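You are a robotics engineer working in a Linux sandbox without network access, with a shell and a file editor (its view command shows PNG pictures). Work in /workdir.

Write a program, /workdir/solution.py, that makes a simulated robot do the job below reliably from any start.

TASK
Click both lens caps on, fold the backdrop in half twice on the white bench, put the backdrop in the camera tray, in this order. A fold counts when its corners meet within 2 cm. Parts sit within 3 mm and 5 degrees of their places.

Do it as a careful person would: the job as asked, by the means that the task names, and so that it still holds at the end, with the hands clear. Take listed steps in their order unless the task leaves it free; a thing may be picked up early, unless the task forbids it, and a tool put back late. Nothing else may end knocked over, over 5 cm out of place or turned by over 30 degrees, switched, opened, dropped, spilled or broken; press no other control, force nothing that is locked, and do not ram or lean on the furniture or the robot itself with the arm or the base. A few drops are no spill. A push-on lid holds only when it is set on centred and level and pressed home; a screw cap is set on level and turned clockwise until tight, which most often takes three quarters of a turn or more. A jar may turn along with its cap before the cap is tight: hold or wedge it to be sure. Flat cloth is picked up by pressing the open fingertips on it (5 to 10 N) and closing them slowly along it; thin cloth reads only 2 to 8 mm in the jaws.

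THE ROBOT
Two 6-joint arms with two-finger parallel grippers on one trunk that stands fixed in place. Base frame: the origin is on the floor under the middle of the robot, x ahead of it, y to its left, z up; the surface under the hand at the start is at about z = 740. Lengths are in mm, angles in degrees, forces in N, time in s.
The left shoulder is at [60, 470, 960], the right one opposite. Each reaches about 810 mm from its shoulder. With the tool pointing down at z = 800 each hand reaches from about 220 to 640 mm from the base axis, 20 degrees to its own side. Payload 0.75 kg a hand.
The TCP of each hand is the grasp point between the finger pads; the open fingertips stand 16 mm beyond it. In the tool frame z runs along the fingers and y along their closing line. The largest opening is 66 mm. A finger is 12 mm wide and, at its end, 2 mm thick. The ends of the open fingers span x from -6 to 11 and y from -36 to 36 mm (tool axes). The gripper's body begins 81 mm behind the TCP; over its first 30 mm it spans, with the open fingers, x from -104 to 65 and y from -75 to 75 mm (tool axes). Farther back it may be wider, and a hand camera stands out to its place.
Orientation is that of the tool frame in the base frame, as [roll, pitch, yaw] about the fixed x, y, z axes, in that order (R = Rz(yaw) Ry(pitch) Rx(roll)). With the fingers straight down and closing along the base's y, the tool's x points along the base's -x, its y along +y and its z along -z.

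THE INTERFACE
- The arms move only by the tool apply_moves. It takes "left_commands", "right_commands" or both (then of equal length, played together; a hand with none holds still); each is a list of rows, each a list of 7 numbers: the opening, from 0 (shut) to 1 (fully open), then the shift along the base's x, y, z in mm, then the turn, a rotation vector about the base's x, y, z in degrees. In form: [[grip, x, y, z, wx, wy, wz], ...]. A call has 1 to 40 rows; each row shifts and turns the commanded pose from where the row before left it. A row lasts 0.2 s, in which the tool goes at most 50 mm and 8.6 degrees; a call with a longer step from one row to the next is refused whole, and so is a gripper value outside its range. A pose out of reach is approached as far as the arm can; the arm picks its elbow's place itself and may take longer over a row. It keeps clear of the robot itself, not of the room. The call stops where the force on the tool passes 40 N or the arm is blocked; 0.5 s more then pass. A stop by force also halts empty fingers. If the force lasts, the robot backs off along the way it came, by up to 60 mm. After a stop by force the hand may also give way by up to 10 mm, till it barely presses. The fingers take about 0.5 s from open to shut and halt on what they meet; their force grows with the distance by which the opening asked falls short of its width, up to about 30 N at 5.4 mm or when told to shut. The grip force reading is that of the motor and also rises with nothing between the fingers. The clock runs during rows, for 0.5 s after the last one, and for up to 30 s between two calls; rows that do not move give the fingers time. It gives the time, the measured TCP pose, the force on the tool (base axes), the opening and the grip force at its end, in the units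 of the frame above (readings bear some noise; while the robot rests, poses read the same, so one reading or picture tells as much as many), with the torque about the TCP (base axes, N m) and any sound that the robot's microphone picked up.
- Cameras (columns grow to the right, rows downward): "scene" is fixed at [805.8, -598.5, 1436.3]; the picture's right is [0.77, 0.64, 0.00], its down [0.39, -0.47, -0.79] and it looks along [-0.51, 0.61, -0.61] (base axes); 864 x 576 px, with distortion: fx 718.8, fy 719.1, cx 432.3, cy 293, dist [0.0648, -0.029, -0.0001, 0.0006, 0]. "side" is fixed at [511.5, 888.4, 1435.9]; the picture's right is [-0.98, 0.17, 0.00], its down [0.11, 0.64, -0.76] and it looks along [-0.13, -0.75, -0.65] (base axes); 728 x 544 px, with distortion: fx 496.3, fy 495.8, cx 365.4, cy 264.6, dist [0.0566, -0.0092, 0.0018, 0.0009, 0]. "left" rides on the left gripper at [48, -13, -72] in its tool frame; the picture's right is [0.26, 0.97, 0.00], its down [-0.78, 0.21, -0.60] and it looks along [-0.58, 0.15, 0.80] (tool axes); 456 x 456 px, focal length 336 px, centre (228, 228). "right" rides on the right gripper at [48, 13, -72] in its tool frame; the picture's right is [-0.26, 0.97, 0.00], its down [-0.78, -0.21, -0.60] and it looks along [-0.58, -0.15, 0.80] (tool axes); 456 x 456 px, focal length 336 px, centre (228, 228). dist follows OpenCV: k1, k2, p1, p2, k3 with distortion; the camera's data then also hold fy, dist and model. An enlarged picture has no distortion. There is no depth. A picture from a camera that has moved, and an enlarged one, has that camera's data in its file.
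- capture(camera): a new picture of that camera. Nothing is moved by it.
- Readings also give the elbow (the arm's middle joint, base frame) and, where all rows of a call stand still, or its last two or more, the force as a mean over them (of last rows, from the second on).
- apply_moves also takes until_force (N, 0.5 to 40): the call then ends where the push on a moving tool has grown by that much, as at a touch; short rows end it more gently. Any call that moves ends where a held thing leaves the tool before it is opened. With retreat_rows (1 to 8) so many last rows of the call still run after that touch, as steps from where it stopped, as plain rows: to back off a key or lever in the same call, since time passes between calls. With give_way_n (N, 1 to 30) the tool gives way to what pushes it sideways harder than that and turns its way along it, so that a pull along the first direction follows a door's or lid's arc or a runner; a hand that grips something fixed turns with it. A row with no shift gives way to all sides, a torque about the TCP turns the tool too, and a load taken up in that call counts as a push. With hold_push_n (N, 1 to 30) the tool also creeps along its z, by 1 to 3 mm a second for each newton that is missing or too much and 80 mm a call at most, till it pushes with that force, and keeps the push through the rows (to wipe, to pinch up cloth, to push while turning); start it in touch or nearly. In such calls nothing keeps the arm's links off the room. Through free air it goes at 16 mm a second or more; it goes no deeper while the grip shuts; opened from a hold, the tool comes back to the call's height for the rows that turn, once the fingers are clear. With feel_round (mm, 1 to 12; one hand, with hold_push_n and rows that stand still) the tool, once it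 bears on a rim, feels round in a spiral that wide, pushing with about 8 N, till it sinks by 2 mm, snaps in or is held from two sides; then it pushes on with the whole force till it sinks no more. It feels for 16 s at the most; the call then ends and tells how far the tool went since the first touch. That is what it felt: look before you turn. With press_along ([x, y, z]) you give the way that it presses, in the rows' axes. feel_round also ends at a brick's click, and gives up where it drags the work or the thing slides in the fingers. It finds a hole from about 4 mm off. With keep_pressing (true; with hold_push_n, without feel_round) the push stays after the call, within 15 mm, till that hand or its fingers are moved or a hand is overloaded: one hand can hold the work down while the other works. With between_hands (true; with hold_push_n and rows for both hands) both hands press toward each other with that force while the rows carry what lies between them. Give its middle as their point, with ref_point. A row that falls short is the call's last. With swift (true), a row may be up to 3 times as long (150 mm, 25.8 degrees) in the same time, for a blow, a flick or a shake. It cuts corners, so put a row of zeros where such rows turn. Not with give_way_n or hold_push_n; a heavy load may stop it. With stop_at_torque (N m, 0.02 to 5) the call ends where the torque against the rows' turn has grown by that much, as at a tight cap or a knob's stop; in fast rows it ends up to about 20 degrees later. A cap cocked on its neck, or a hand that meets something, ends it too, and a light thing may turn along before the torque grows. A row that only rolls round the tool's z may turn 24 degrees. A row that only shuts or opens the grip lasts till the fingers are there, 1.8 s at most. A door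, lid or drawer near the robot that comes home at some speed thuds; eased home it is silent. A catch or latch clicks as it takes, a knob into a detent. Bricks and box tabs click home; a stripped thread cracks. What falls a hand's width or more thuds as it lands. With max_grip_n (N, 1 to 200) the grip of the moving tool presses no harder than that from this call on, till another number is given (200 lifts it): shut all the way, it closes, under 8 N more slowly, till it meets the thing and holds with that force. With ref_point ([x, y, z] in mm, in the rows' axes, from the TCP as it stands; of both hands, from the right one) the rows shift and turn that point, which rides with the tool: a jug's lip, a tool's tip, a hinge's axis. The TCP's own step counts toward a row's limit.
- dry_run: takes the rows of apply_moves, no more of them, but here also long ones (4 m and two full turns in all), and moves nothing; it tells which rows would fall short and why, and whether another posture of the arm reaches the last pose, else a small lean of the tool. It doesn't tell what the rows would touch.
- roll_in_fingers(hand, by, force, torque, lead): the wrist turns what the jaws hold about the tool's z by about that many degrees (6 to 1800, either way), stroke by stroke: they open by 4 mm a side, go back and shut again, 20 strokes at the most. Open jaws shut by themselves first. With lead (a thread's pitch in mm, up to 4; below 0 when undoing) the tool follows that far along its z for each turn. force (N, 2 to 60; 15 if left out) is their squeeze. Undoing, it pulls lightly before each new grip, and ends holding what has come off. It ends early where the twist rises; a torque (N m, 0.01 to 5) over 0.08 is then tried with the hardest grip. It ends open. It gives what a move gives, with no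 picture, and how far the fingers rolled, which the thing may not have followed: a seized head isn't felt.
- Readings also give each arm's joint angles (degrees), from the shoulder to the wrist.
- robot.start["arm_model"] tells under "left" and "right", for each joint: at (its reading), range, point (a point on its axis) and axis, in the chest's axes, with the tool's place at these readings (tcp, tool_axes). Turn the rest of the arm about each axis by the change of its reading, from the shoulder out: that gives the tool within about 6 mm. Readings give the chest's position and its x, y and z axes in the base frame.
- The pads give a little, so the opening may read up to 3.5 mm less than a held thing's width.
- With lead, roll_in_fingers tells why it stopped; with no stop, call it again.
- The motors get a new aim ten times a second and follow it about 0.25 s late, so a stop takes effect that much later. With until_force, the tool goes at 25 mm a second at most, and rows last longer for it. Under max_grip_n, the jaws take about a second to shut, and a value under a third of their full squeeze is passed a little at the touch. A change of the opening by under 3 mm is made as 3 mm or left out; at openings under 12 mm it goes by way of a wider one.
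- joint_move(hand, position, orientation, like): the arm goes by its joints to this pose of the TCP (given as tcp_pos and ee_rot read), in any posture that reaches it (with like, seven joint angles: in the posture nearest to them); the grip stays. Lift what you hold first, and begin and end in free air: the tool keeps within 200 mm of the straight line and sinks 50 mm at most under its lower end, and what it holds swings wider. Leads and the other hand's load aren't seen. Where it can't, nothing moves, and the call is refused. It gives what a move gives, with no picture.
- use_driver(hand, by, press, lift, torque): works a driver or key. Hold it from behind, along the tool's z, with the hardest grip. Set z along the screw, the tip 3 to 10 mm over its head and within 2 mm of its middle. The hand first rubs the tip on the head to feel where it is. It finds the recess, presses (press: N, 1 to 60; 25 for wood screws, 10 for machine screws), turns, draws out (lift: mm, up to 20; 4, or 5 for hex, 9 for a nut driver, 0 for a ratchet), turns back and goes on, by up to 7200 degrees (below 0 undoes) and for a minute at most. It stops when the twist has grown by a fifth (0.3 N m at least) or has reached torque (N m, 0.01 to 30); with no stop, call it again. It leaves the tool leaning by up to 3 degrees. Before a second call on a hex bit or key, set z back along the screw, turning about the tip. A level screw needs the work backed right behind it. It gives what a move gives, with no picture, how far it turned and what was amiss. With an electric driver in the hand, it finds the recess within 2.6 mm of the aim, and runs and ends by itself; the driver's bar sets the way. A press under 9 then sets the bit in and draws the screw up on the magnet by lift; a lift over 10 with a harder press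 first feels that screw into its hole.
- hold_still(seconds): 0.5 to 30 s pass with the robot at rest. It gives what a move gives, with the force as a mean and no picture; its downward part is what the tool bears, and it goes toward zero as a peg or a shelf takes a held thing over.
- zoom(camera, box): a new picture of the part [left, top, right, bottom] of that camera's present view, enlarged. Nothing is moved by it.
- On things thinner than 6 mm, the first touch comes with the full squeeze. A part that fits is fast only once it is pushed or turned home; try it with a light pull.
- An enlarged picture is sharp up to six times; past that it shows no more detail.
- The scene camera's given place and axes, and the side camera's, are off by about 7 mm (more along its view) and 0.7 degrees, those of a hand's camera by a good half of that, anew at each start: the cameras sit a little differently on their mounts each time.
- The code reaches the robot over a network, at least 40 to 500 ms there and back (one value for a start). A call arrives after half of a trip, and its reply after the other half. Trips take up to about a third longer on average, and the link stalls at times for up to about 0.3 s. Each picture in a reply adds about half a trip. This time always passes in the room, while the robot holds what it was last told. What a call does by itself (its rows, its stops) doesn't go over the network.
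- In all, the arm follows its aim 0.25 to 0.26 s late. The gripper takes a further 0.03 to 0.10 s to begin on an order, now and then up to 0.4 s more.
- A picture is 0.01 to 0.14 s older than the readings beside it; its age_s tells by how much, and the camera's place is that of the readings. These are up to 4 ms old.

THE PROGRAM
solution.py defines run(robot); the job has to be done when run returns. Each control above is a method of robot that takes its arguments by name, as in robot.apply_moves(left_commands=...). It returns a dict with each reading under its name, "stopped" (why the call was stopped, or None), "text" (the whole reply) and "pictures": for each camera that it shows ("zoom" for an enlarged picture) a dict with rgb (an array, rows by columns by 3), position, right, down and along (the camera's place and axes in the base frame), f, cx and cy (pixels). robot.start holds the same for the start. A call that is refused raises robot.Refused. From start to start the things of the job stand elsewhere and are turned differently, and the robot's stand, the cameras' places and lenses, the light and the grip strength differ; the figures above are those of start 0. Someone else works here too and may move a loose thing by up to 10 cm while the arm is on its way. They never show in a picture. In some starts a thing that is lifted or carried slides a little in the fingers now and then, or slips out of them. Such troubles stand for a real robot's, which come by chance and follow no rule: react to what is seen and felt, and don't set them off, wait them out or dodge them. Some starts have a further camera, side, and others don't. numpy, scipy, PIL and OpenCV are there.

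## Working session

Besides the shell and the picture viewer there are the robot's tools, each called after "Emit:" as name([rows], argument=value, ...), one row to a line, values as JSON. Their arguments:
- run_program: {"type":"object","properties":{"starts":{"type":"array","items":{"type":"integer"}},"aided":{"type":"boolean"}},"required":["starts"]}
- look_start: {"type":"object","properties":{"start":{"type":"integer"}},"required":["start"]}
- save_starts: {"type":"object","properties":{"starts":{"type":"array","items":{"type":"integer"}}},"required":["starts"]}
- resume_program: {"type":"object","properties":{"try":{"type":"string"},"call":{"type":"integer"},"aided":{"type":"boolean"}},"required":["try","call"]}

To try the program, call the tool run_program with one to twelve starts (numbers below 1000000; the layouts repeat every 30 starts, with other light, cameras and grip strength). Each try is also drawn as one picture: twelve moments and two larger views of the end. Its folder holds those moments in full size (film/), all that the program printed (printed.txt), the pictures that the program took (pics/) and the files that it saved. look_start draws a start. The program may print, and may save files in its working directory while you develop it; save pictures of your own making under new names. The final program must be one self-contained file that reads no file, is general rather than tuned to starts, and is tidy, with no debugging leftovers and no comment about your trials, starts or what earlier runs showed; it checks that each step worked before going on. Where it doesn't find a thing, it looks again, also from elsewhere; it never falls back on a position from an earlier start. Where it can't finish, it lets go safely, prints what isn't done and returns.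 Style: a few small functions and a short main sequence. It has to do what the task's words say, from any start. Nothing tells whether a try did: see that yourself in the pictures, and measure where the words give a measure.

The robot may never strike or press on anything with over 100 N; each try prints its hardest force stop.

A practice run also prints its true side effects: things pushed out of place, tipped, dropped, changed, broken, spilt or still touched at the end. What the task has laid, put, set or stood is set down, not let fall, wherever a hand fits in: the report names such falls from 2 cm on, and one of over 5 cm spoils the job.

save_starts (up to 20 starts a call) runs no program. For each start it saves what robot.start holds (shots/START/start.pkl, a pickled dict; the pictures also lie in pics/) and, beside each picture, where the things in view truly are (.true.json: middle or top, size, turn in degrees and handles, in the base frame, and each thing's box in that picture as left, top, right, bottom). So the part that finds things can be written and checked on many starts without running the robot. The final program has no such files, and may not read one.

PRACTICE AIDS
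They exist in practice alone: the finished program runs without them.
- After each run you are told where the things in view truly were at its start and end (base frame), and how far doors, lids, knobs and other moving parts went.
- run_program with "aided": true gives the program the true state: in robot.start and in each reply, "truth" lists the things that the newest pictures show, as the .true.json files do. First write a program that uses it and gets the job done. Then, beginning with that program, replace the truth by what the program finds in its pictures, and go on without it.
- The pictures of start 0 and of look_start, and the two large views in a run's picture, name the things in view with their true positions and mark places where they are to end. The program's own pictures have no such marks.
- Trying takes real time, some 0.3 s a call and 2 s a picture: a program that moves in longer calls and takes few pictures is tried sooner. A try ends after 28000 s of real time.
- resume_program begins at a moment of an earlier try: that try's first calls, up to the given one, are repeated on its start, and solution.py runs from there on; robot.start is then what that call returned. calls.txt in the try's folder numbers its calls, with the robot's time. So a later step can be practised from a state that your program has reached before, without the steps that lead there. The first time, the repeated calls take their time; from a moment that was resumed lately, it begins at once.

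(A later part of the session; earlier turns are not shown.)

Emit:
run_program(starts=[2,4,7,10,13,17,18,20], aided=true)

```text
start 2: the program ran to its end; ended at 105 s after 70 calls; force stops 0; side effects: backdrop is still touched; picture: runs/023_start2/film.png
truly, at the start (base frame, mm): lens cap middle [368.0, -241.0, 747.0], turned -97.0 degrees; lens cap middle [296.0, -319.0, 747.0], turned -55.0 degrees; backdrop middle [495.0, 29.0, 751.0], its own corners [[350.0, 154.0, 741.0], [403.0, -125.0, 741.0], [639.0, -96.0, 741.0], [592.0, 188.0, 741.0]], 53% lying open; white bench top [595.0, 470.0, 740.0], turned -90.0 degrees; backdrop tray top [465.0, 405.0, 744.0], turned -90.0 degrees; camera tray middle [465.0, 405.0, 757.0], turned -90.0 degrees
truly, at the end (base frame, mm): lens cap middle [368.0, -241.0, 747.0], turned -97.0 degrees; lens cap middle [296.0, -319.0, 747.0], turned -55.0 degrees; backdrop middle [494.0, -35.0, 746.0], its own corners [[573.0, -131.0, 745.0], [571.0, -122.0, 741.0], [571.0, -135.0, 741.0], [580.0, -118.0, 743.0]], 27% lying open; white bench top [595.0, 470.0, 740.0], turned -90.0 degrees; backdrop tray top [465.0, 405.0, 744.0], turned -90.0 degrees; filter bowl middle [575.0, -630.0, 790.0], turned -90.0 degrees

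start 4: the program ran to its end; ended at 109 s after 70 calls; force stops 0; side effects: backdrop is still touched; picture: runs/023_start4/film.png
truly, at the start (base frame, mm): lens cap middle [350.0, -252.0, 747.0], turned -69.0 degrees; lens cap middle [290.0, -349.0, 747.0], turned -94.0 degrees; backdrop middle [495.0, 29.0, 751.0], its own corners [[350.0, 154.0, 741.0], [403.0, -125.0, 741.0], [639.0, -96.0, 741.0], [592.0, 188.0, 741.0]], 53% lying open; white bench top [595.0, 470.0, 740.0], turned -90.0 degrees; backdrop tray top [465.0, 405.0, 744.0], turned -90.0 degrees; camera tray middle [465.0, 405.0, 757.0], turned -90.0 degrees
truly, at the end (base frame, mm): lens cap middle [350.0, -252.0, 747.0], turned -69.0 degrees; lens cap middle [290.0, -349.0, 747.0], turned -94.0 degrees; backdrop middle [502.0, -31.0, 748.0], its own corners [[588.0, -118.0, 743.0], [579.0, -126.0, 742.0], [578.0, -136.0, 744.0], [584.0, -85.0, 743.0]], 28% lying open; white bench top [595.0, 470.0, 740.0], turned -90.0 degrees; backdrop tray top [465.0, 405.0, 744.0], turned -90.0 degrees; filter bowl middle [575.0, -630.0, 790.0], turned -90.0 degrees

start 7: the program ran to its end; ended at 121 s after 70 calls; force stops 0; side effects: none; picture: runs/023_start7/film.png
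truly, at the start (base frame, mm): lens cap middle [380.0, -228.0, 747.0], turned -55.0 degrees; lens cap middle [288.0, -302.0, 747.0], turned -90.0 degrees; backdrop middle [495.0, 29.0, 751.0], its own corners [[350.0, 154.0, 741.0], [403.0, -125.0, 741.0], [639.0, -96.0, 741.0], [592.0, 188.0, 741.0]], 53% lying open; white bench top [595.0, 470.0, 740.0], turned -90.0 degrees; backdrop tray top [465.0, 405.0, 744.0], turned -90.0 degrees; camera tray middle [465.0, 405.0, 757.0], turned -90.0 degrees
truly, at the end (base frame, mm): lens cap middle [380.0, -228.0, 747.0], turned -55.0 degrees; lens cap middle [288.0, -302.0, 747.0], turned -90.0 degrees; backdrop middle [508.0, -68.0, 750.0], its own corners [[350.0, 10.0, 741.0], [588.0, -181.0, 741.0], [574.0, -217.0, 741.0], [513.0, 129.0, 741.0]], 44% lying open; white bench top [595.0, 470.0, 740.0], turned -90.0 degrees; backdrop tray top [467.0, 407.0, 744.0], turned -90.0 degrees; filter bowl middle [575.0, -630.0, 790.0], turned -90.0 degrees

start 10: the program ran to its end; ended at 123 s after 71 calls; force stops 0; side effects: none; picture: runs/023_start10/film.png
truly, at the start (base frame, mm): lens cap middle [332.0, -256.0, 747.0], turned -95.0 degrees; lens cap middle [372.0, -370.0, 747.0], turned -89.0 degrees; backdrop middle [495.0, 29.0, 751.0], its own corners [[350.0, 154.0, 741.0], [403.0, -125.0, 741.0], [639.0, -96.0, 741.0], [592.0, 188.0, 741.0]], 53% lying open; white bench top [595.0, 470.0, 740.0], turned -90.0 degrees; backdrop tray top [465.0, 405.0, 744.0], turned -90.0 degrees
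truly, at the end (base frame, mm): lens cap middle [332.0, -256.0, 747.0], turned -95.0 degrees; lens cap middle [372.0, -370.0, 747.0], turned -89.0 degrees; backdrop middle [503.0, -67.0, 751.0], its own corners [[346.0, 9.0, 741.0], [591.0, -133.0, 748.0], [588.0, -170.0, 741.0], [508.0, 131.0, 741.0]], 42% lying open; white bench top [595.0, 470.0, 740.0], turned -90.0 degrees; backdrop tray top [465.0, 405.0, 744.0], turned -90.0 degrees; filter bowl middle [575.0, -630.0, 790.0], turned -90.0 degrees

start 13: the program ran to its end; ended at 96 s after 71 calls; force stops 0; side effects: backdrop is still touched; picture: runs/023_start13/film.png
truly, at the start (base frame, mm): lens cap middle [357.0, -236.0, 747.0], turned -69.0 degrees; lens cap middle [336.0, -313.0, 747.0], turned -108.0 degrees; backdrop middle [495.0, 29.0, 751.0], its own corners [[350.0, 154.0, 741.0], [403.0, -125.0, 741.0], [639.0, -96.0, 741.0], [592.0, 188.0, 741.0]], 53% lying open; white bench top [595.0, 470.0, 740.0], turned -90.0 degrees; backdrop tray top [465.0, 405.0, 744.0], turned -90.0 degrees; camera tray middle [465.0, 405.0, 757.0], turned -90.0 degrees
truly, at the end (base frame, mm): lens cap middle [357.0, -236.0, 747.0], turned -69.0 degrees; lens cap middle [336.0, -313.0, 747.0], turned -108.0 degrees; backdrop middle [504.0, -35.0, 748.0], its own corners [[579.0, -129.0, 747.0], [580.0, -127.0, 742.0], [577.0, -137.0, 743.0], [587.0, -120.0, 744.0]], 27% lying open; white bench top [595.0, 470.0, 740.0], turned -90.0 degrees; backdrop tray top [465.0, 405.0, 744.0], turned -90.0 degrees; filter bowl middle [575.0, -630.0, 790.0], turned -90.0 degrees

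start 17: the program crashed; ended at 63 s after 42 calls; force stops 0; side effects: none; picture: runs/023_start17/film.png
truly, at the start (base frame, mm): lens cap middle [319.0, -245.0, 747.0], turned -89.0 degrees; lens cap middle [333.0, -362.0, 747.0], turned -90.0 degrees; backdrop middle [495.0, 29.0, 751.0], its own corners [[350.0, 154.0, 741.0], [403.0, -125.0, 741.0], [639.0, -96.0, 741.0], [592.0, 188.0, 741.0]], 53% lying open; white bench top [595.0, 470.0, 740.0], turned -90.0 degrees; backdrop tray top [465.0, 405.0, 744.0], turned -90.0 degrees; camera tray middle [465.0, 405.0, 757.0], turned -90.0 degrees
truly, at the end (base frame, mm): lens cap middle [319.0, -245.0, 747.0], turned -89.0 degrees; lens cap middle [333.0, -362.0, 747.0], turned -90.0 degrees; backdrop middle [435.0, -124.0, 754.0], its own corners [[486.0, -208.0, 741.0], [291.0, -185.0, 741.0], [376.0, -168.0, 741.0], [611.0, 3.0, 741.0]], 37% lying open; white bench top [595.0, 470.0, 740.0], turned -90.0 degrees; backdrop tray top [465.0, 405.0, 744.0], turned -90.0 degrees; camera tray middle [465.0, 405.0, 757.0], turned -90.0 degrees
Traceback (most recent call last):
  File "solution.py", line 18, in run
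    hang1(rig); check('up1',rig); lay1(rig,LAY); check('lay1',rig)
    ~~~~~^^^^^
  File "/workdir/dev/cloth.py", line 67, in hang1
    out=u*SIGN[h]; e=find_edge(rig.view(h),far[h]+depth*back,out); g[h]=Pose(e.p-inset*out,g[h].R)
                                                                             ^^^
AttributeError: 'NoneType' object has no attribute 'p'

start 18: the program ran to its end; ended at 105 s after 71 calls; force stops 0; side effects: backdrop is still touched; picture: runs/023_start18/film.png
truly, at the start (base frame, mm): lens cap middle [309.0, -250.0, 747.0], turned -61.0 degrees; lens cap middle [469.0, -375.0, 747.0], turned -87.0 degrees; backdrop middle [495.0, 29.0, 751.0], its own corners [[350.0, 154.0, 741.0], [403.0, -125.0, 741.0], [639.0, -96.0, 741.0], [592.0, 188.0, 741.0]], 53% lying open; white bench top [595.0, 470.0, 740.0], turned -90.0 degrees; backdrop tray top [465.0, 405.0, 744.0], turned -90.0 degrees; camera tray middle [465.0, 405.0, 757.0], turned -90.0 degrees
truly, at the end (base frame, mm): lens cap middle [309.0, -250.0, 747.0], turned -61.0 degrees; lens cap middle [469.0, -375.0, 747.0], turned -87.0 degrees; backdrop middle [493.0, -31.0, 750.0], its own corners [[447.0, -131.0, 757.0], [586.0, -99.0, 741.0], [588.0, -145.0, 741.0], [452.0, -12.0, 775.0]], 28% lying open; white bench top [595.0, 470.0, 740.0], turned -90.0 degrees; backdrop tray top [465.0, 405.0, 744.0], turned -90.0 degrees; filter bowl middle [575.0, -630.0, 790.0], turned -90.0 degrees

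start 20: the program ran to its end; ended at 110 s after 70 calls; force stops 0; side effects: backdrop is still touched; picture: runs/023_start20/film.png
truly, at the start (base frame, mm): lens cap middle [294.0, -271.0, 747.0], turned -56.0 degrees; lens cap middle [353.0, -358.0, 747.0], turned -69.0 degrees; backdrop middle [495.0, 29.0, 751.0], its own corners [[350.0, 154.0, 741.0], [403.0, -125.0, 741.0], [639.0, -96.0, 741.0], [592.0, 188.0, 741.0]], 53% lying open; white bench top [595.0, 470.0, 740.0], turned -90.0 degrees; backdrop tray top [465.0, 405.0, 744.0], turned -90.0 degrees
truly, at the end (base frame, mm): lens cap middle [294.0, -271.0, 747.0], turned -56.0 degrees; lens cap middle [353.0, -358.0, 747.0], turned -69.0 degrees; backdrop middle [496.0, -24.0, 749.0], its own corners [[577.0, -110.0, 745.0], [575.0, -118.0, 741.0], [578.0, -129.0, 742.0], [581.0, -79.0, 745.0]], 26% lying open; white bench top [595.0, 470.0, 740.0], turned -90.0 degrees; backdrop tray top [465.0, 405.0, 744.0], turned -90.0 degrees; filter bowl middle [575.0, -630.0, 790.0], turned -90.0 degrees
```

```bash
cd /workdir && cat solution.py && wc -l dev/*.py
```

```text
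import sys; sys.path.insert(0,'/workdir/dev')
from dbg import *
from cloth import *
LAY=[(655,58,175,40,40),(640,58,155,45,35),(570,58,125,50,30),(470,58,45,55,30),(445,58,25,55,30)]
END=[(.92,15,50,155,62),(1,0,28,160,55)]
VAR={2:((12,45),[(.07,0,80,30,72),(.2,0,125,55,85),(.4,0,140,80,90),(.6,10,135,100,90),(.78,30,100,125,75)]+END),
     4:((18,45),[(.07,0,80,15,72),(.2,0,125,30,85),(.4,0,140,50,90),(.6,10,135,75,90),(.78,30,100,110,75)]+END),
     7:((12,63),[(.05,0,70,45,60),(.15,0,85,90,62),(.35,0,85,140,65),(.55,0,70,160,68),(.78,10,60,160,65)]+END),
     10:((18,63),[(.07,0,70,20,62),(.2,0,85,45,62),(.4,0,85,80,62),(.6,0,85,110,62),(.78,10,70,140,62)]+END),
     13:((12,54),[(.07,0,80,30,72),(.2,20,125,55,88),(.4,50,140,80,100),(.6,65,135,100,100),(.78,55,100,125,80)]+END),
     17:((18,54),[(.07,-10,80,30,72),(.2,-30,125,55,85),(.4,-45,135,80,90),(.6,-30,130,100,90),(.78,10,100,125,75)]+END),
     18:((15,80),[(.07,0,80,20,72),(.2,0,140,40,92),(.4,0,165,65,110),(.6,10,160,90,110),(.78,20,115,120,90)]+END),
     20:((15,35),[(.07,0,70,0,62),(.2,0,85,10,62),(.4,0,85,30,62),(.6,0,85,60,62),(.78,10,85,110,62)]+END)}
def run(robot):
    var=VAR[start_no()]; log(var)
    rig=Rig(Count(robot)); cs=calibrate(rig)
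    flatten(rig,cs,*var[0]); check('flat',rig)
    hang1(rig); check('up1',rig); lay1(rig,LAY); check('lay1',rig)
    page(rig,var[1]); check('page',rig)
  104 dev/cal.py
    8 dev/cal2.py
   31 dev/cal3.py
  170 dev/caps.py
   96 dev/cloth.py
   10 dev/col.py
  352 dev/core.py
   47 dev/dbg.py
   31 dev/ik.py
   33 dev/lens.py
   62 dev/lib0.py
   15 dev/mo.py
   16 dev/mont.py
   12 dev/ms.py
    8 dev/t.py
   12 dev/tips.py
   18 dev/tips2.py
 1025 total
```

```bash
cd /workdir && cat dev/core.py
```

```text
"""Cap the stereo camera's lenses, fold the backdrop twice and lay it in the camera tray.

Lengths are in mm, angles in degrees. A pose is (place of the fingertips, tool axes).
"""
from collections import namedtuple
from dataclasses import dataclass, replace

import cv2
import numpy as np
from scipy import ndimage
from scipy.optimize import least_squares
from scipy.spatial.transform import Rotation

HANDS = ("left", "right")
SIGN = {"left": 1.0, "right": -1.0}
UP = np.array([0.0, 0.0, 1.0])
BENCH = 740.0
CLOTH = BENCH + 1.0
OPENING = 66.0
TIP = np.array([3.0, 0.0, 16.0])            # middle of the fingertips in the tool frame
WRIST, REACH = 216.0, 570.0                 # fingertips to wrist, and wrist to shoulder at the most
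TIP_CORNER = np.array([8.0, 33.0, 16.0])    # the corner of an open fingertip that its camera sees

Pose = namedtuple("Pose", "p R")
Corner = namedtuple("Corner", "p out")


class Trouble(Exception):
    """A step that could not be finished."""


# ---------------------------------------------------------------- geometry

def norm(v):
    return np.linalg.norm(v, axis=-1)


def unit(v):
    return np.asarray(v, float) / norm(v)[..., None]


def rot(degrees):
    return cv2.Rodrigues(np.radians(np.asarray(degrees, float)))[0]


def rotvec(R):
    return Rotation.from_matrix(R).as_rotvec(degrees=True)


def at(xy, z):
    return np.array([xy[0], xy[1], z], float)


def bearing(v):
    return np.degrees(np.arctan2(v[1], v[0]))


def heading(yaw):
    return rot(yaw * UP)[:, 0]


def down(yaw=0.0, lean=0.0):
    """Fingers down, the camera looking toward yaw, the tips leaning that way."""
    return rot(yaw * UP) @ rot([0, -lean, 0]) @ np.diag([-1.0, 1.0, -1.0])


# ---------------------------------------------------------------- robot and cameras

@dataclass
class View:
    """A white-balanced picture with its camera's pose and what that pose hangs on."""
    camera: str
    rgb: np.ndarray
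    origin: np.ndarray
    axes: np.ndarray
    f: float
    centre: np.ndarray
    mount: Pose
    twists: np.ndarray

    def corrected(self, errors):
        """errors: six joint offsets, then the camera's turn and shift on its mount."""
        turn, shift = np.split(self.twists @ errors[:6], 2)
        p, R = self.mount
        return replace(self, origin=p + shift + rot(turn) @ (self.origin - p + R @ errors[9:]),
                       axes=self.axes @ (rot(turn) @ rot(R @ errors[6:9])).T)

    def project(self, points):
        q = (np.asarray(points) - self.origin) @ self.axes.T
        return self.centre + self.f * q[..., :2] / np.maximum(q[..., 2:], 1.0)

    def onto(self, pixels, z):
        """Where the pixels' rays meet the level z."""
        q = (np.asarray(pixels, float) - self.centre) / self.f
        rays = q @ self.axes[:2] + self.axes[2]
        return self.origin + rays * (z - self.origin[2]) / np.minimum(rays[..., 2:], -1e-3)


class Arm:
    """One arm's last readings and the TCP pose that it was last told to take."""

    def __init__(self, hand, start):
        self.hand, self.model = hand, start["arm_model"][hand]
        self.chest = Pose(np.array(start["chest position"]), np.array(start["chest axes"]).T)
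        self.shoulder = self.chest.p + self.chest.R @ self.model["point"][1]
        self.read(start)
        self.aim, self.opening = self.tcp, OPENING

    def read(self, reply):
        value = lambda name: np.array(reply[f"{self.hand}_{name}"], float)
        self.tcp = Pose(value("tcp_pos"), Rotation.from_euler("xyz", value("ee_rot"), degrees=True).as_matrix())
        self.force, self.width = value("force"), float(value("width"))
        (p, R), twists = self.chest, []
        for angle, zero, axis, point in zip(value("joint angles"), *map(self.model.get, ("at", "axis", "point"))):
            if any(axis):
                axis, point = R @ axis, p + R @ point
                twists.append(np.r_[axis, np.radians(np.cross(axis, self.tcp.p - point))])
                Q = rot(axis * (angle - zero))
                p, R = point + Q @ (p - point), Q @ R
        self.twists = np.array(twists).T


class Rig:
    """The robot, with poses and pictures corrected by the calibration."""

    def __init__(self, robot):
        self.robot = robot
        self.arms = {hand: Arm(hand, robot.start) for hand in HANDS}
        self.errors = {camera: np.zeros(12) for camera in HANDS + ("scene",)}
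        self.white, self.size = {}, {}
        for camera, picture in robot.start["pictures"].items():
            level = picture["rgb"].min(axis=2)
            self.white[camera] = np.median(picture["rgb"][level >= np.percentile(level, 80)], axis=0)
            self.size[camera] = np.array(level.shape[::-1])

    def pose(self, hand):
        arm = self.arms[hand]
        turn, shift = np.split(arm.twists @ self.errors[hand][:6], 2)
        R = rot(turn) @ arm.tcp.R
        return Pose(arm.tcp.p + shift + R @ TIP, R)

    def leaned(self, hand, p, R):
        """The pose with the least lean, away from the shoulder, at which the arm reaches p."""
        away = p - self.arms[hand].shoulder
        axis = unit(np.cross(away, UP))
        turns = (rot(axis * lean) @ R for lean in range(0, 60, 2))
        return Pose(p, next((Q for Q in turns if norm(away - WRIST * Q[:, 2]) < REACH), R))

    def raw_view(self, camera, box=None):
        box = np.r_[0, 0, self.size[camera]] if box is None else box
        shot = self.robot.zoom(camera=camera, box=[int(v) for v in box])["pictures"]["zoom"]
        arm = self.arms.get(camera)
        rgb = cv2.GaussianBlur((shot["rgb"] / self.white[camera]).astype(np.float32), (0, 0), 1.0)
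        return View(camera, rgb, np.array(shot["position"]), np.array([shot[k] for k in ("right", "down", "along")]),
                    shot["f"], np.array([shot["cx"], shot["cy"]]) - 0.5,
                    arm.tcp if arm else Pose(np.array(shot["position"]), np.eye(3)),
                    arm.twists if arm else np.zeros((6, 6)))

    def view(self, camera, box=None):
        return self.raw_view(camera, box).corrected(self.errors[camera])

    def box(self, view, point, radius):
        """The part of a whole view that shows a ball round the point."""
        half = max(view.f * radius / norm(point - view.origin), self.size[view.camera].min() / 12)
        half = min(half, self.size[view.camera].min() / 2)
        middle = np.clip(view.project(point), half, self.size[view.camera] - half)
        return np.r_[middle - half, middle + half]

    def play(self, rows, **options):
        """Run rows {hand: [[opening, shift, turn], ...]}; false if the robot stopped them."""
        for first in range(0, len(next(iter(rows.values()))), 40):
            part = {hand: np.array(r[first:first + 40], float) for hand, r in rows.items()}
            self.reply = self.robot.apply_moves(**options, **{
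                f"{hand}_commands": (r / np.r_[OPENING, np.ones(6)]).tolist() for hand, r in part.items()})
            cut = self.reply["stopped"] or "out of reach" in self.reply["text"]
            for hand, arm in self.arms.items():
                arm.read(self.reply)
                for row in part.get(hand, []):
                    arm.opening, arm.aim = row[0], arm.tcp if cut else Pose(arm.aim.p + row[1:4], rot(row[4:]) @ arm.aim.R)
            if cut:
                return False
        return True

    def move(self, goals, speed=150.0, opening=None, onward=False, **options):
        """Take hands through poses {hand: pose or list}. onward keeps the aim's lead over the tool."""
        legs = {}
        for hand, poses in goals.items():
            arm, now = self.arms[hand], self.pose(hand)
            base = arm.aim if onward else arm.tcp
            aims = [arm.aim] + [Pose(base.p + (g.p - g.R @ TIP) - (now.p - now.R @ TIP), base.R @ now.R.T @ g.R)
                                for g in (poses if isinstance(poses, list) else [poses])]
            legs[hand] = np.array([np.r_[b.p - a.p, rotvec(b.R @ a.R.T)] for a, b in zip(aims, aims[1:])])
        counts = np.max([np.maximum(norm(leg[:, :3]) / (0.2 * speed), norm(leg[:, 3:]) / 8.0)
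                         for leg in legs.values()], axis=0).astype(int) + 1
        return self.play({hand: [np.r_[self.arms[hand].opening if opening is None else opening, step]
                                 for step in np.repeat(leg / counts[:, None], counts, axis=0)]
                          for hand, leg in legs.items()}, **options)

    def settle(self, goals, within=1.5, tries=3):
        """Take up what the soft joints lag behind the goals."""
        for _ in range(tries):
            off = {hand: goal for hand, goal in goals.items()
                   if max(norm(goal.p - self.pose(hand).p), 2 * norm(rotvec(goal.R @ self.pose(hand).R.T))) > within}
            if not off:
                break
            self.move(off, onward=True)

    def shift(self, shifts, speed=60.0):
        """Shift the aims {hand: vector}."""
        count = int(max(norm(s) for s in shifts.values()) / (0.2 * speed)) + 1
        return self.play({hand: [np.r_[self.arms[hand].opening, s / count, 0, 0, 0]] * count
                          for hand, s in shifts.items()})

    def grip(self, hands, opening, rows=1):
        return self.play({hand: [np.r_[o, np.zeros(6)] for o in np.linspace(self.arms[hand].opening, opening, rows + 1)[1:]]
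                          for hand in hands})


# ---------------------------------------------------------------- seeing

def green(view):
    r, g, b = np.moveaxis(view.rgb, 2, 0)
    return (g - np.maximum((r + b) / 2, np.maximum(r, b) - 0.05)) / (g + 0.05) > 0.125


def hidden(view):
    """Pixels beside the fingers, other dark things or the picture's border."""
    mask = ndimage.binary_opening((view.rgb[..., 1] < 0.33) & ~green(view), iterations=2)
    return ndimage.binary_dilation(mask, iterations=4, border_value=1)


def contours(mask):
    found = cv2.findContours(mask.astype(np.uint8), cv2.RETR_EXTERNAL, cv2.CHAIN_APPROX_NONE)[0]
    return [c[:, 0] for c in found if len(c) > 20]


def area(points):
    return cv2.contourArea(np.float32(points[:, :2]))


def in_reach(point):
    return 200 < point[0] < 800 and abs(point[1]) < 650


def cloth_outline(view, z=CLOTH):
    """The outline of the largest green patch on the bench."""
    outlines = [view.onto(c, z) for c in contours(green(view))]
    outlines = [o for o in outlines if in_reach(o.mean(axis=0)) and area(o) > 8000]
    return max(outlines, key=area, default=None)


def outer_corners(outline):
    """The four points of an outline that reach farthest along its diagonals, anticlockwise."""
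    yaw = (cv2.minAreaRect(np.float32(outline[:, :2]))[2] + 45) % 90 - 45
    ways = [heading(yaw + turn) for turn in (135, 225, 315, 45)]
    return [Corner(outline[np.argmax(outline @ way)], way) for way in ways]


def find_corner(view, guess, radius=50.0, edge=22.0):
    """The cloth corner near a guess, as the crossing of its two edges; None unless plainly seen."""
    best, covered = None, hidden(view)
    for pixels in contours(green(view)):
        points = view.onto(pixels, guess.p[2])
        reach = np.where(norm(points - guess.p) < radius, points @ guess.out, -np.inf)
        if np.isfinite(reach.max()) and (best is None or reach.max() > best[0]):
            best = reach.max(), np.roll(points, -reach.argmax(), axis=0), np.roll(pixels, -reach.argmax(), axis=0)
    if best is None:
        return None
    _, points, pixels = best
    lines, seen = [], ~covered[pixels[:, 1], pixels[:, 0]]
    for run, clear in ((points, seen), (points[::-1], seen[::-1])):
        far = norm(run - points[0])
        end = np.argmax((far > edge) | ~clear)
        part = run[:end][far[:end] > 3]
        if len(part) < 4 or far[end] < 0.6 * edge:
            return None
        middle = part.mean(axis=0)
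        way = np.linalg.svd(part - middle, full_matrices=False)[2][0]
        lines.append((middle, way * np.sign(way @ (middle - points[0]))))
    (a, u), (b, v) = lines
    if abs(u @ v) > 0.65:
        return None
    point = a + u * np.cross(b - a, v)[2] / np.cross(u, v)[2]
    return Corner(point, -unit(u + v)) if norm(point - points[0]) < 6 else None


def fingertips(views):
    """The open fingertips' corners, as (point, pixel), from the pixels that are dark in every view."""
    view, found = views[0], []
    dark = np.max([v.rgb[..., 1] + green(v) for v in views], axis=0) < 0.5
    labels = ndimage.label(ndimage.binary_opening(dark))[0]
    for side in (-1, 1):
        corner = TIP_CORNER * [1, side, 1]
        points = view.mount.p + np.array([corner, corner + [1, -0.8 * side, 0], corner + [0, 8 * side, -25]]) @ view.mount.R.T
        pixel, beyond, shank = view.project(points)
        spots = np.argwhere(labels > 0)[:, ::-1]
        finger = labels[tuple(spots[norm(spots - shank).argmin()][::-1])]
        spots = np.argwhere(labels == finger)[:, ::-1]
        spots, way = spots[norm(spots - pixel) < 70], unit(beyond - pixel)
        reach = spots @ way
        found.append((points[0], spots[reach > reach.max() - 1].mean(axis=0) + 1.5 * way))
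    return found


# ---------------------------------------------------------------- calibration

def adjust(sights, tips, marks):
    """Fit every camera's errors and the marks' places to sights (view, mark number, pixel)."""
    cameras = HANDS + ("scene",)
    spread = np.r_[np.tile(np.r_[0.8, 0.8, 0.8, 1.8, 1.8, 1.8, [0.35] * 3, [6.0] * 3], 2),
                   [1.0] * 6, [0.6] * 3, [7.0] * 3, np.tile([40.0, 40.0, 0.7], len(marks))]

    def unpack(x):
        x = x * spread
        return dict(zip(cameras, x[:36].reshape(3, 12))), marks + x[36:].reshape(-1, 3)

    def misfit(x):
        errors, places = unpack(x)
        gaps = [(v.corrected(errors[v.camera]).project(places[i]) - pixel) * 500 / v.f for v, i, pixel in sights]
        gaps += [v.corrected(np.r_[np.zeros(6), errors[v.camera][6:]]).project(p) - pixel for v, p, pixel in tips]
        return np.concatenate([g / (1 + g @ g / 9) ** 0.25 for g in gaps] + [x])

    fit = least_squares(misfit, np.zeros(len(spread)), max_nfev=40)
    return unpack(fit.x) + (norm(fit.fun[:-len(spread)].reshape(-1, 2)),)


def calibrate(rig):
    """Find the arms' and cameras' errors from the cloth's corners, seen from several sides."""
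    whole = rig.raw_view("scene")
    outline = cloth_outline(whole)
    middle = outline.mean(axis=0)
    close = rig.raw_view("scene", rig.box(whole, middle, 1.1 * norm(outline - middle).max()))
    corners = [find_corner(close, c) or c for c in outer_corners(cloth_outline(close))]
    views, tips = {"scene": [close], "left": [], "right": []}, []
    for back, aside, height, yaw in ((130, 170, 300, 45), (40, 240, 240, 85), (170, 170, 200, 15), (30, 150, 130, 10)):
        rig.move({hand: Pose(middle + [-back, SIGN[hand] * aside, height], down(-SIGN[hand] * yaw)) for hand in HANDS},
                 speed=220, opening=OPENING)
        rig.grip(HANDS, OPENING)
        for hand in HANDS:
            views[hand].append(rig.raw_view(hand))
    for hand in HANDS:
        tips += [(views[hand][0], *tip) for tip in fingertips(views[hand])]
    for radius in (70, 25):
        sights = []
        for raw in sum(views.values(), []):
            view = raw.corrected(rig.errors[raw.camera])
            found = [find_corner(view, corner, radius) for corner in corners]
            sights += [(raw, i, view.project(c.p)) for i, c in enumerate(found) if c]
        rig.errors, places, gaps = adjust(sights, tips, np.array([at(c.p, CLOTH) for c in corners]))
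        corners = [Corner(p, c.out) for p, c in zip(places, corners)]
    rig.dbg = views, sights, tips, gaps
    return corners
```

```bash
cd /workdir && cat dev/cloth.py dev/dbg.py dev/g.sh dev/mo.py
```

```text
from caps import *
from dbg import log, show, save, snap, cloth, truth

def press(rig, goals, opening=48, depth=5, rows=6):
    rig.move({h: Pose(g.p + 25 * UP, g.R) for h, g in goals.items()}, speed=80, opening=opening)
    for height, speed in ((18, 30), (9, 30), (-depth, 18)):
        rig.move({h: Pose(g.p + height * UP, g.R) for h, g in goals.items()}, speed, onward=True)
    show(rig, 'press', goals)
    if not rig.grip(list(goals), 0, rows): rig.grip(list(goals), 0)

def rel(rig,tag):
    T=cloth(rig,tag); log('   REL',tag,T[0]-rig.pose('left').p,T[1]-rig.pose('right').p,'diag',norm(T[0]-T[2]).round(),norm(T[1]-T[3]).round())

def flatten(rig, cs, inset=14, d=45, op=48):
    cor=dict(left=cs[0],right=cs[1])
    def gp(h,c):
        s=SIGN[h]; b=bearing(c.out); top=heading(b+s*135); side=heading(b-s*135)
        return Pose(c.p+d*side+inset*top,down(bearing(top)))
    rig.move({h:Pose(gp(h,c).p+80*UP,gp(h,c).R) for h,c in cor.items()},opening=OPENING)
    V={h:rig.view(h) for h in HANDS}
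    cor={h:find_corner(V[h],c) or c for h,c in cor.items()}
    g={h:gp(h,c) for h,c in cor.items()}
    for h in HANDS: save('c_'+h,V[h],[cor[h].p]+[g[h].p+g[h].R[:,1]*s*op/2 for s in (-1,1)]); log('corner',cor[h].p,bearing(cor[h].out))
    press(rig,g,op)
    rig.move({h:Pose(v.p+80*UP,v.R) for h,v in g.items()},speed=80); show(rig,'up'); rel(rig,'up')
    w=200-inset; top=357-d
    rig.move(P(rig,480,260,w-20),speed=150); rig.move(P(rig,560,top,w),speed=100);  rig.move(P(rig,625,top-15,w),speed=80); show(rig,'hang'); rel(rig,'hang')
    rig.move({h:[P(rig,510,top-85,w)[h],P(rig,340,70,w)[h]] for h in HANDS},speed=120)
    rig.move(P(rig,262,30,w),speed=60); show(rig,'low'); rel(rig,'low')
    rig.grip(HANDS,50,2)
    rise(rig,HANDS,900); snap(rig,'flat',('scene',),(400,20,760),300); rel(rig,'flat')

def P(rig,x,z,w=190,y=25): return {h:rig.leaned(h,np.array([x,y+SIGN[h]*w,740+z]),down(-90*SIGN[h])) for h in HANDS}

def find_edge(view, guess, out, half=30):
    """The cloth's edge near a guess: its point level with the guess, and its outward direction."""
    along = np.cross(UP, out); covered = hidden(view)
    points = np.concatenate([view.onto(c[~covered[c[:, 1], c[:, 0]]], guess[2]) for c in contours(green(view))] + [np.zeros((0, 3))]) - guess
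    points = points[(abs(points @ along) < half) & (abs(points @ out) < 40)]
    if len(points) < 15: return None
    slope, offset = np.polyfit(points @ along, points @ out, 1)
    return Corner(guess + offset * out, unit(out - slope * along))

def survey(rig, middle, yaw=0, tag='sv'):
    """Outline of the cloth from both hand cameras."""
    rig.move({h: rig.leaned(h, at(middle + rot(yaw*UP) @ [-90, SIGN[h] * 165, 0], BENCH + 210), down(yaw)) for h in HANDS}, speed=200, opening=OPENING)
    V = {h: rig.view(h) for h in HANDS}
    pts = np.concatenate([o for o in (cloth_outline(v) for v in V.values()) if o is not None])
    cs = outer_corners(pts)
    out = []
    for c, h in zip(cs, ('left', 'right', 'right', 'left')):
        f = find_corner(V[h], c); out.append(f or c); log('   survey', c.p, f and f.p)
    for h in HANDS: save(tag + '_' + h, V[h], [c.p for c in out])
    return out

def hang1(rig, inset=16, depth=169):
    T=cloth(rig)
    far=dict(left=T[3],right=T[2]); u=unit(at(T[3]-T[2],0)); back=np.cross(UP,u)
    rig.move({h:rig.leaned(h,at(far[h]+30*back+SIGN[h]*u*10,860),down(-90*SIGN[h])) for h in HANDS},opening=OPENING)
    g={}
    for h in HANDS:
        v=rig.view(h); c=find_corner(v,Corner(at(far[h],CLOTH),heading(45*SIGN[h]))); log('far corner',c and c.p-far[h])
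        far[h]=c.p if c else at(far[h],CLOTH)
        g[h]=Pose(far[h]+depth*back-18*u*SIGN[h],down(bearing(-u*SIGN[h])))
    rig.move({h:Pose(v.p+70*UP,v.R) for h,v in g.items()})
    for h in HANDS:
        out=u*SIGN[h]; e=find_edge(rig.view(h),far[h]+depth*back,out); g[h]=Pose(e.p-inset*out,g[h].R)
    press(rig,g,48,6); show(rig,'shut'); log('   off',*[rig.pose(h).p-g[h].p for h in HANDS])
    rig.move({h:Pose(v.p+80*UP,v.R) for h,v in g.items()},speed=80); show(rig,'up')

def L(rig,x,y,z,tl,tr,w=192):
    return {h:rig.leaned(h,np.array([x,y+SIGN[h]*w,740+z]),rot([0,-t,0])@down(-90*SIGN[h])) for h,t in zip(HANDS,(tl,tr))}

def lay1(rig,ways):
    rig.move(L(rig,420,ways[0][1],190,0,0),speed=80); rig.move(L(rig,*ways[0]),speed=100); rig.grip(HANDS,0,2); show(rig,'hang')
    T=cloth(rig); log('HANG',T[0]-T[3],T[1]-T[2],T[:,2]); snap(rig,'hang1',('scene',),T[1],90)
    for k in ways[1:]:
        rig.move(L(rig,*k),speed=80); T=cloth(rig); log('LAY',T[0]-T[3],T[1]-T[2])
    show(rig,'low')

def page(rig,ways,speed=100):
    """ways: (share of the way, dx, z, roll, tilt)"""
    rig.grip(['right'],30,2); rise(rig,['right'],860); rig.move({'right':Pose(np.array([330,-330,1000.]),down())})
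    p0=rig.pose('left').p; T=cloth(rig); yf=T[:,1].mean(); r=p0[1]-yf
    for s,dx,z,roll,tilt in ways:
        R=rot(-25*max(0,2*s-1)*UP)@rot([0,-tilt,0])@down(-90); R=rot(roll*R[:,2])@R
        rig.move({'left':Pose(np.array([p0[0]+dx,yf+r*(1-2*s),740+z]),R)},speed); show(rig,'page',['left']); T=cloth(rig); o=[p0[0],yf,740]
        log('PG',(rig.pose('left').p-o).round(),(T[0]-o).round(),(T[3]-o).round())
        if .25<s<.9 or s==1: snap(rig,'page',('scene',),(520,yf-30,790),200)
    T=cloth(rig); log('PAGE',spread(T),(T-T.mean(0)).round().tolist())

def spread(T): return max(norm(a-b) for a in T for b in T).round(1)

def pairs(rig,tag):
    T=cloth(rig); log('PAIR',tag,'c0-c3',T[0]-T[3],'c1-c2',T[1]-T[2],'held-tip',(T[1]+T[2])/2-rig.pose('right').p,'free',(T[0]+T[3])/2,[rig.arms[h].width for h in HANDS]); return T

import sys,time,pickle,os
from core import *
np.set_printoptions(precision=1,suppress=True,linewidth=220)
_f=None
def log(*a):
    global _f
    if _f is None: _f=open('log.txt','a')
    print(*a,file=_f,flush=True)
def show(rig,tag,hs=HANDS):
    r=getattr(rig,'reply',rig.robot.start)
    for h in hs:
        a=rig.arms[h]; p=rig.pose(h)
        log(f"{r['t']:6.1f} {tag:9s} {h[0]} p{p.p} z{np.degrees(p.R[:2,2])} lag{a.tcp.p-a.aim.p} F{a.force} w{a.width}", *[l[:150] for l in [l for l in r['text'].split('\n') if not l.startswith(('t:','left_','right_','chest','left joints','right joints','stops so'))]])
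def truth(rig,name):
    r=getattr(rig,'reply',rig.robot.start)
    return [t for t in r.get('truth',[]) if t['name']==name]
def cloth(rig,tag=''):
    for th in truth(rig,'backdrop'):
        c=np.array(th['own_corners']); log('   cloth',tag,str(c.astype(int).tolist()).replace(' ',''),'open',th['lies_open'],'top',th['top_z'],'sides',norm(c-np.roll(c,1,0)).round(), {k:v for k,v in th.items() if k not in('name','own_corners','corners','lies_open','top_z','box','centre')} or ''); return c
def img(v): return np.ascontiguousarray((np.clip(v.rgb,0,1.15)[...,::-1]*220).astype(np.uint8))
def save(name,v,pts=()):
    im=img(v)
    for p in pts: cv2.drawMarker(im,tuple(int(round(x)) for x in np.clip(p if len(p)==2 else v.project(p),-999,9999)),(255,0,255),0,12)
    cv2.imwrite(name+'.png',im)
class Count:
    def __init__(s,robot,n=0): s._r=robot; s.n=n; s.start=robot.start; s.Refused=robot.Refused
    def __getattr__(s,k):
        f=getattr(s._r,k)
        def g(**kw): s.n+=1; return f(**kw)
        return g
def start_no(): return int(os.getcwd().split('start')[-1].split('_')[0])
def check(name,rig,*extra):
    d={k:v for k,v in rig.__dict__.items() if k not in('robot','dbg')}
    pickle.dump((rig.robot.n,d,extra),open(name+'.pkl','wb')); log('CHECK',name,rig.robot.n)
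def restore(robot,path):
    n,d,extra=pickle.load(open('/workdir/runs/'+path+'.pkl','rb')); rig=Rig.__new__(Rig); rig.__dict__.update(d); rig.robot=Count(robot,n); return (rig,)+tuple(extra)
_n=[0]
def snap(rig,tag,cams=('scene',),at_=(420,30,830),rad=300):
    _n[0]+=1
    for c in cams:
        if c in HANDS: v=rig.view(c)
        else:
            if not hasattr(rig,'whole'): rig.whole={}
            if c not in rig.whole: rig.errors.setdefault(c,np.zeros(12)); rig.whole[c]=rig.view(c)
            v=rig.view(c,rig.box(rig.whole[c],np.array(at_,float),rad))
        save(f's{_n[0]:02d}_{tag}_{c[:2]}',v)
    cloth(rig,tag)
#!/bin/bash
# g.sh run pattern [width]: compact grep of logs
for d in $(ls -dv /workdir/runs/$1_start*); do echo -n "${d##*start}: "; grep -E "$2" $d/log.txt | tr -s ' ' | sed 's/\. /,/g; s/\.\]/]/g; s/\[ /[/g; s/\.0\b//g; s/, /,/g' | cut -c1-${3:-200} | tr '\n' "${4:- }"; echo; done
#!/usr/bin/env python3
"""mo.py out cols height files... : montage"""
import sys,cv2,numpy as np,os
def mont(files,cols,h,out,labels=True):
    ims=[]
    for f in files:
        im=cv2.imread(f) if isinstance(f,str) else f
        s=h/im.shape[0]; im=cv2.resize(im,(int(im.shape[1]*s),h),interpolation=cv2.INTER_AREA if s<1 else cv2.INTER_CUBIC)
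        if labels and isinstance(f,str): cv2.putText(im,os.path.basename(f)[:-4],(3,14),0,.5,(0,255,255),1)
        ims.append(im)
    rows=[np.hstack(ims[i:i+cols]) for i in range(0,len(ims),cols)]
    w=max(r.shape[1] for r in rows)
    cv2.imwrite(out,np.vstack([np.pad(r,((0,0),(0,w-r.shape[1]),(0,0))) for r in rows]))
if __name__=='__main__':
    mont(sys.argv[4:],int(sys.argv[2]),int(sys.argv[3]),sys.argv[1])
```

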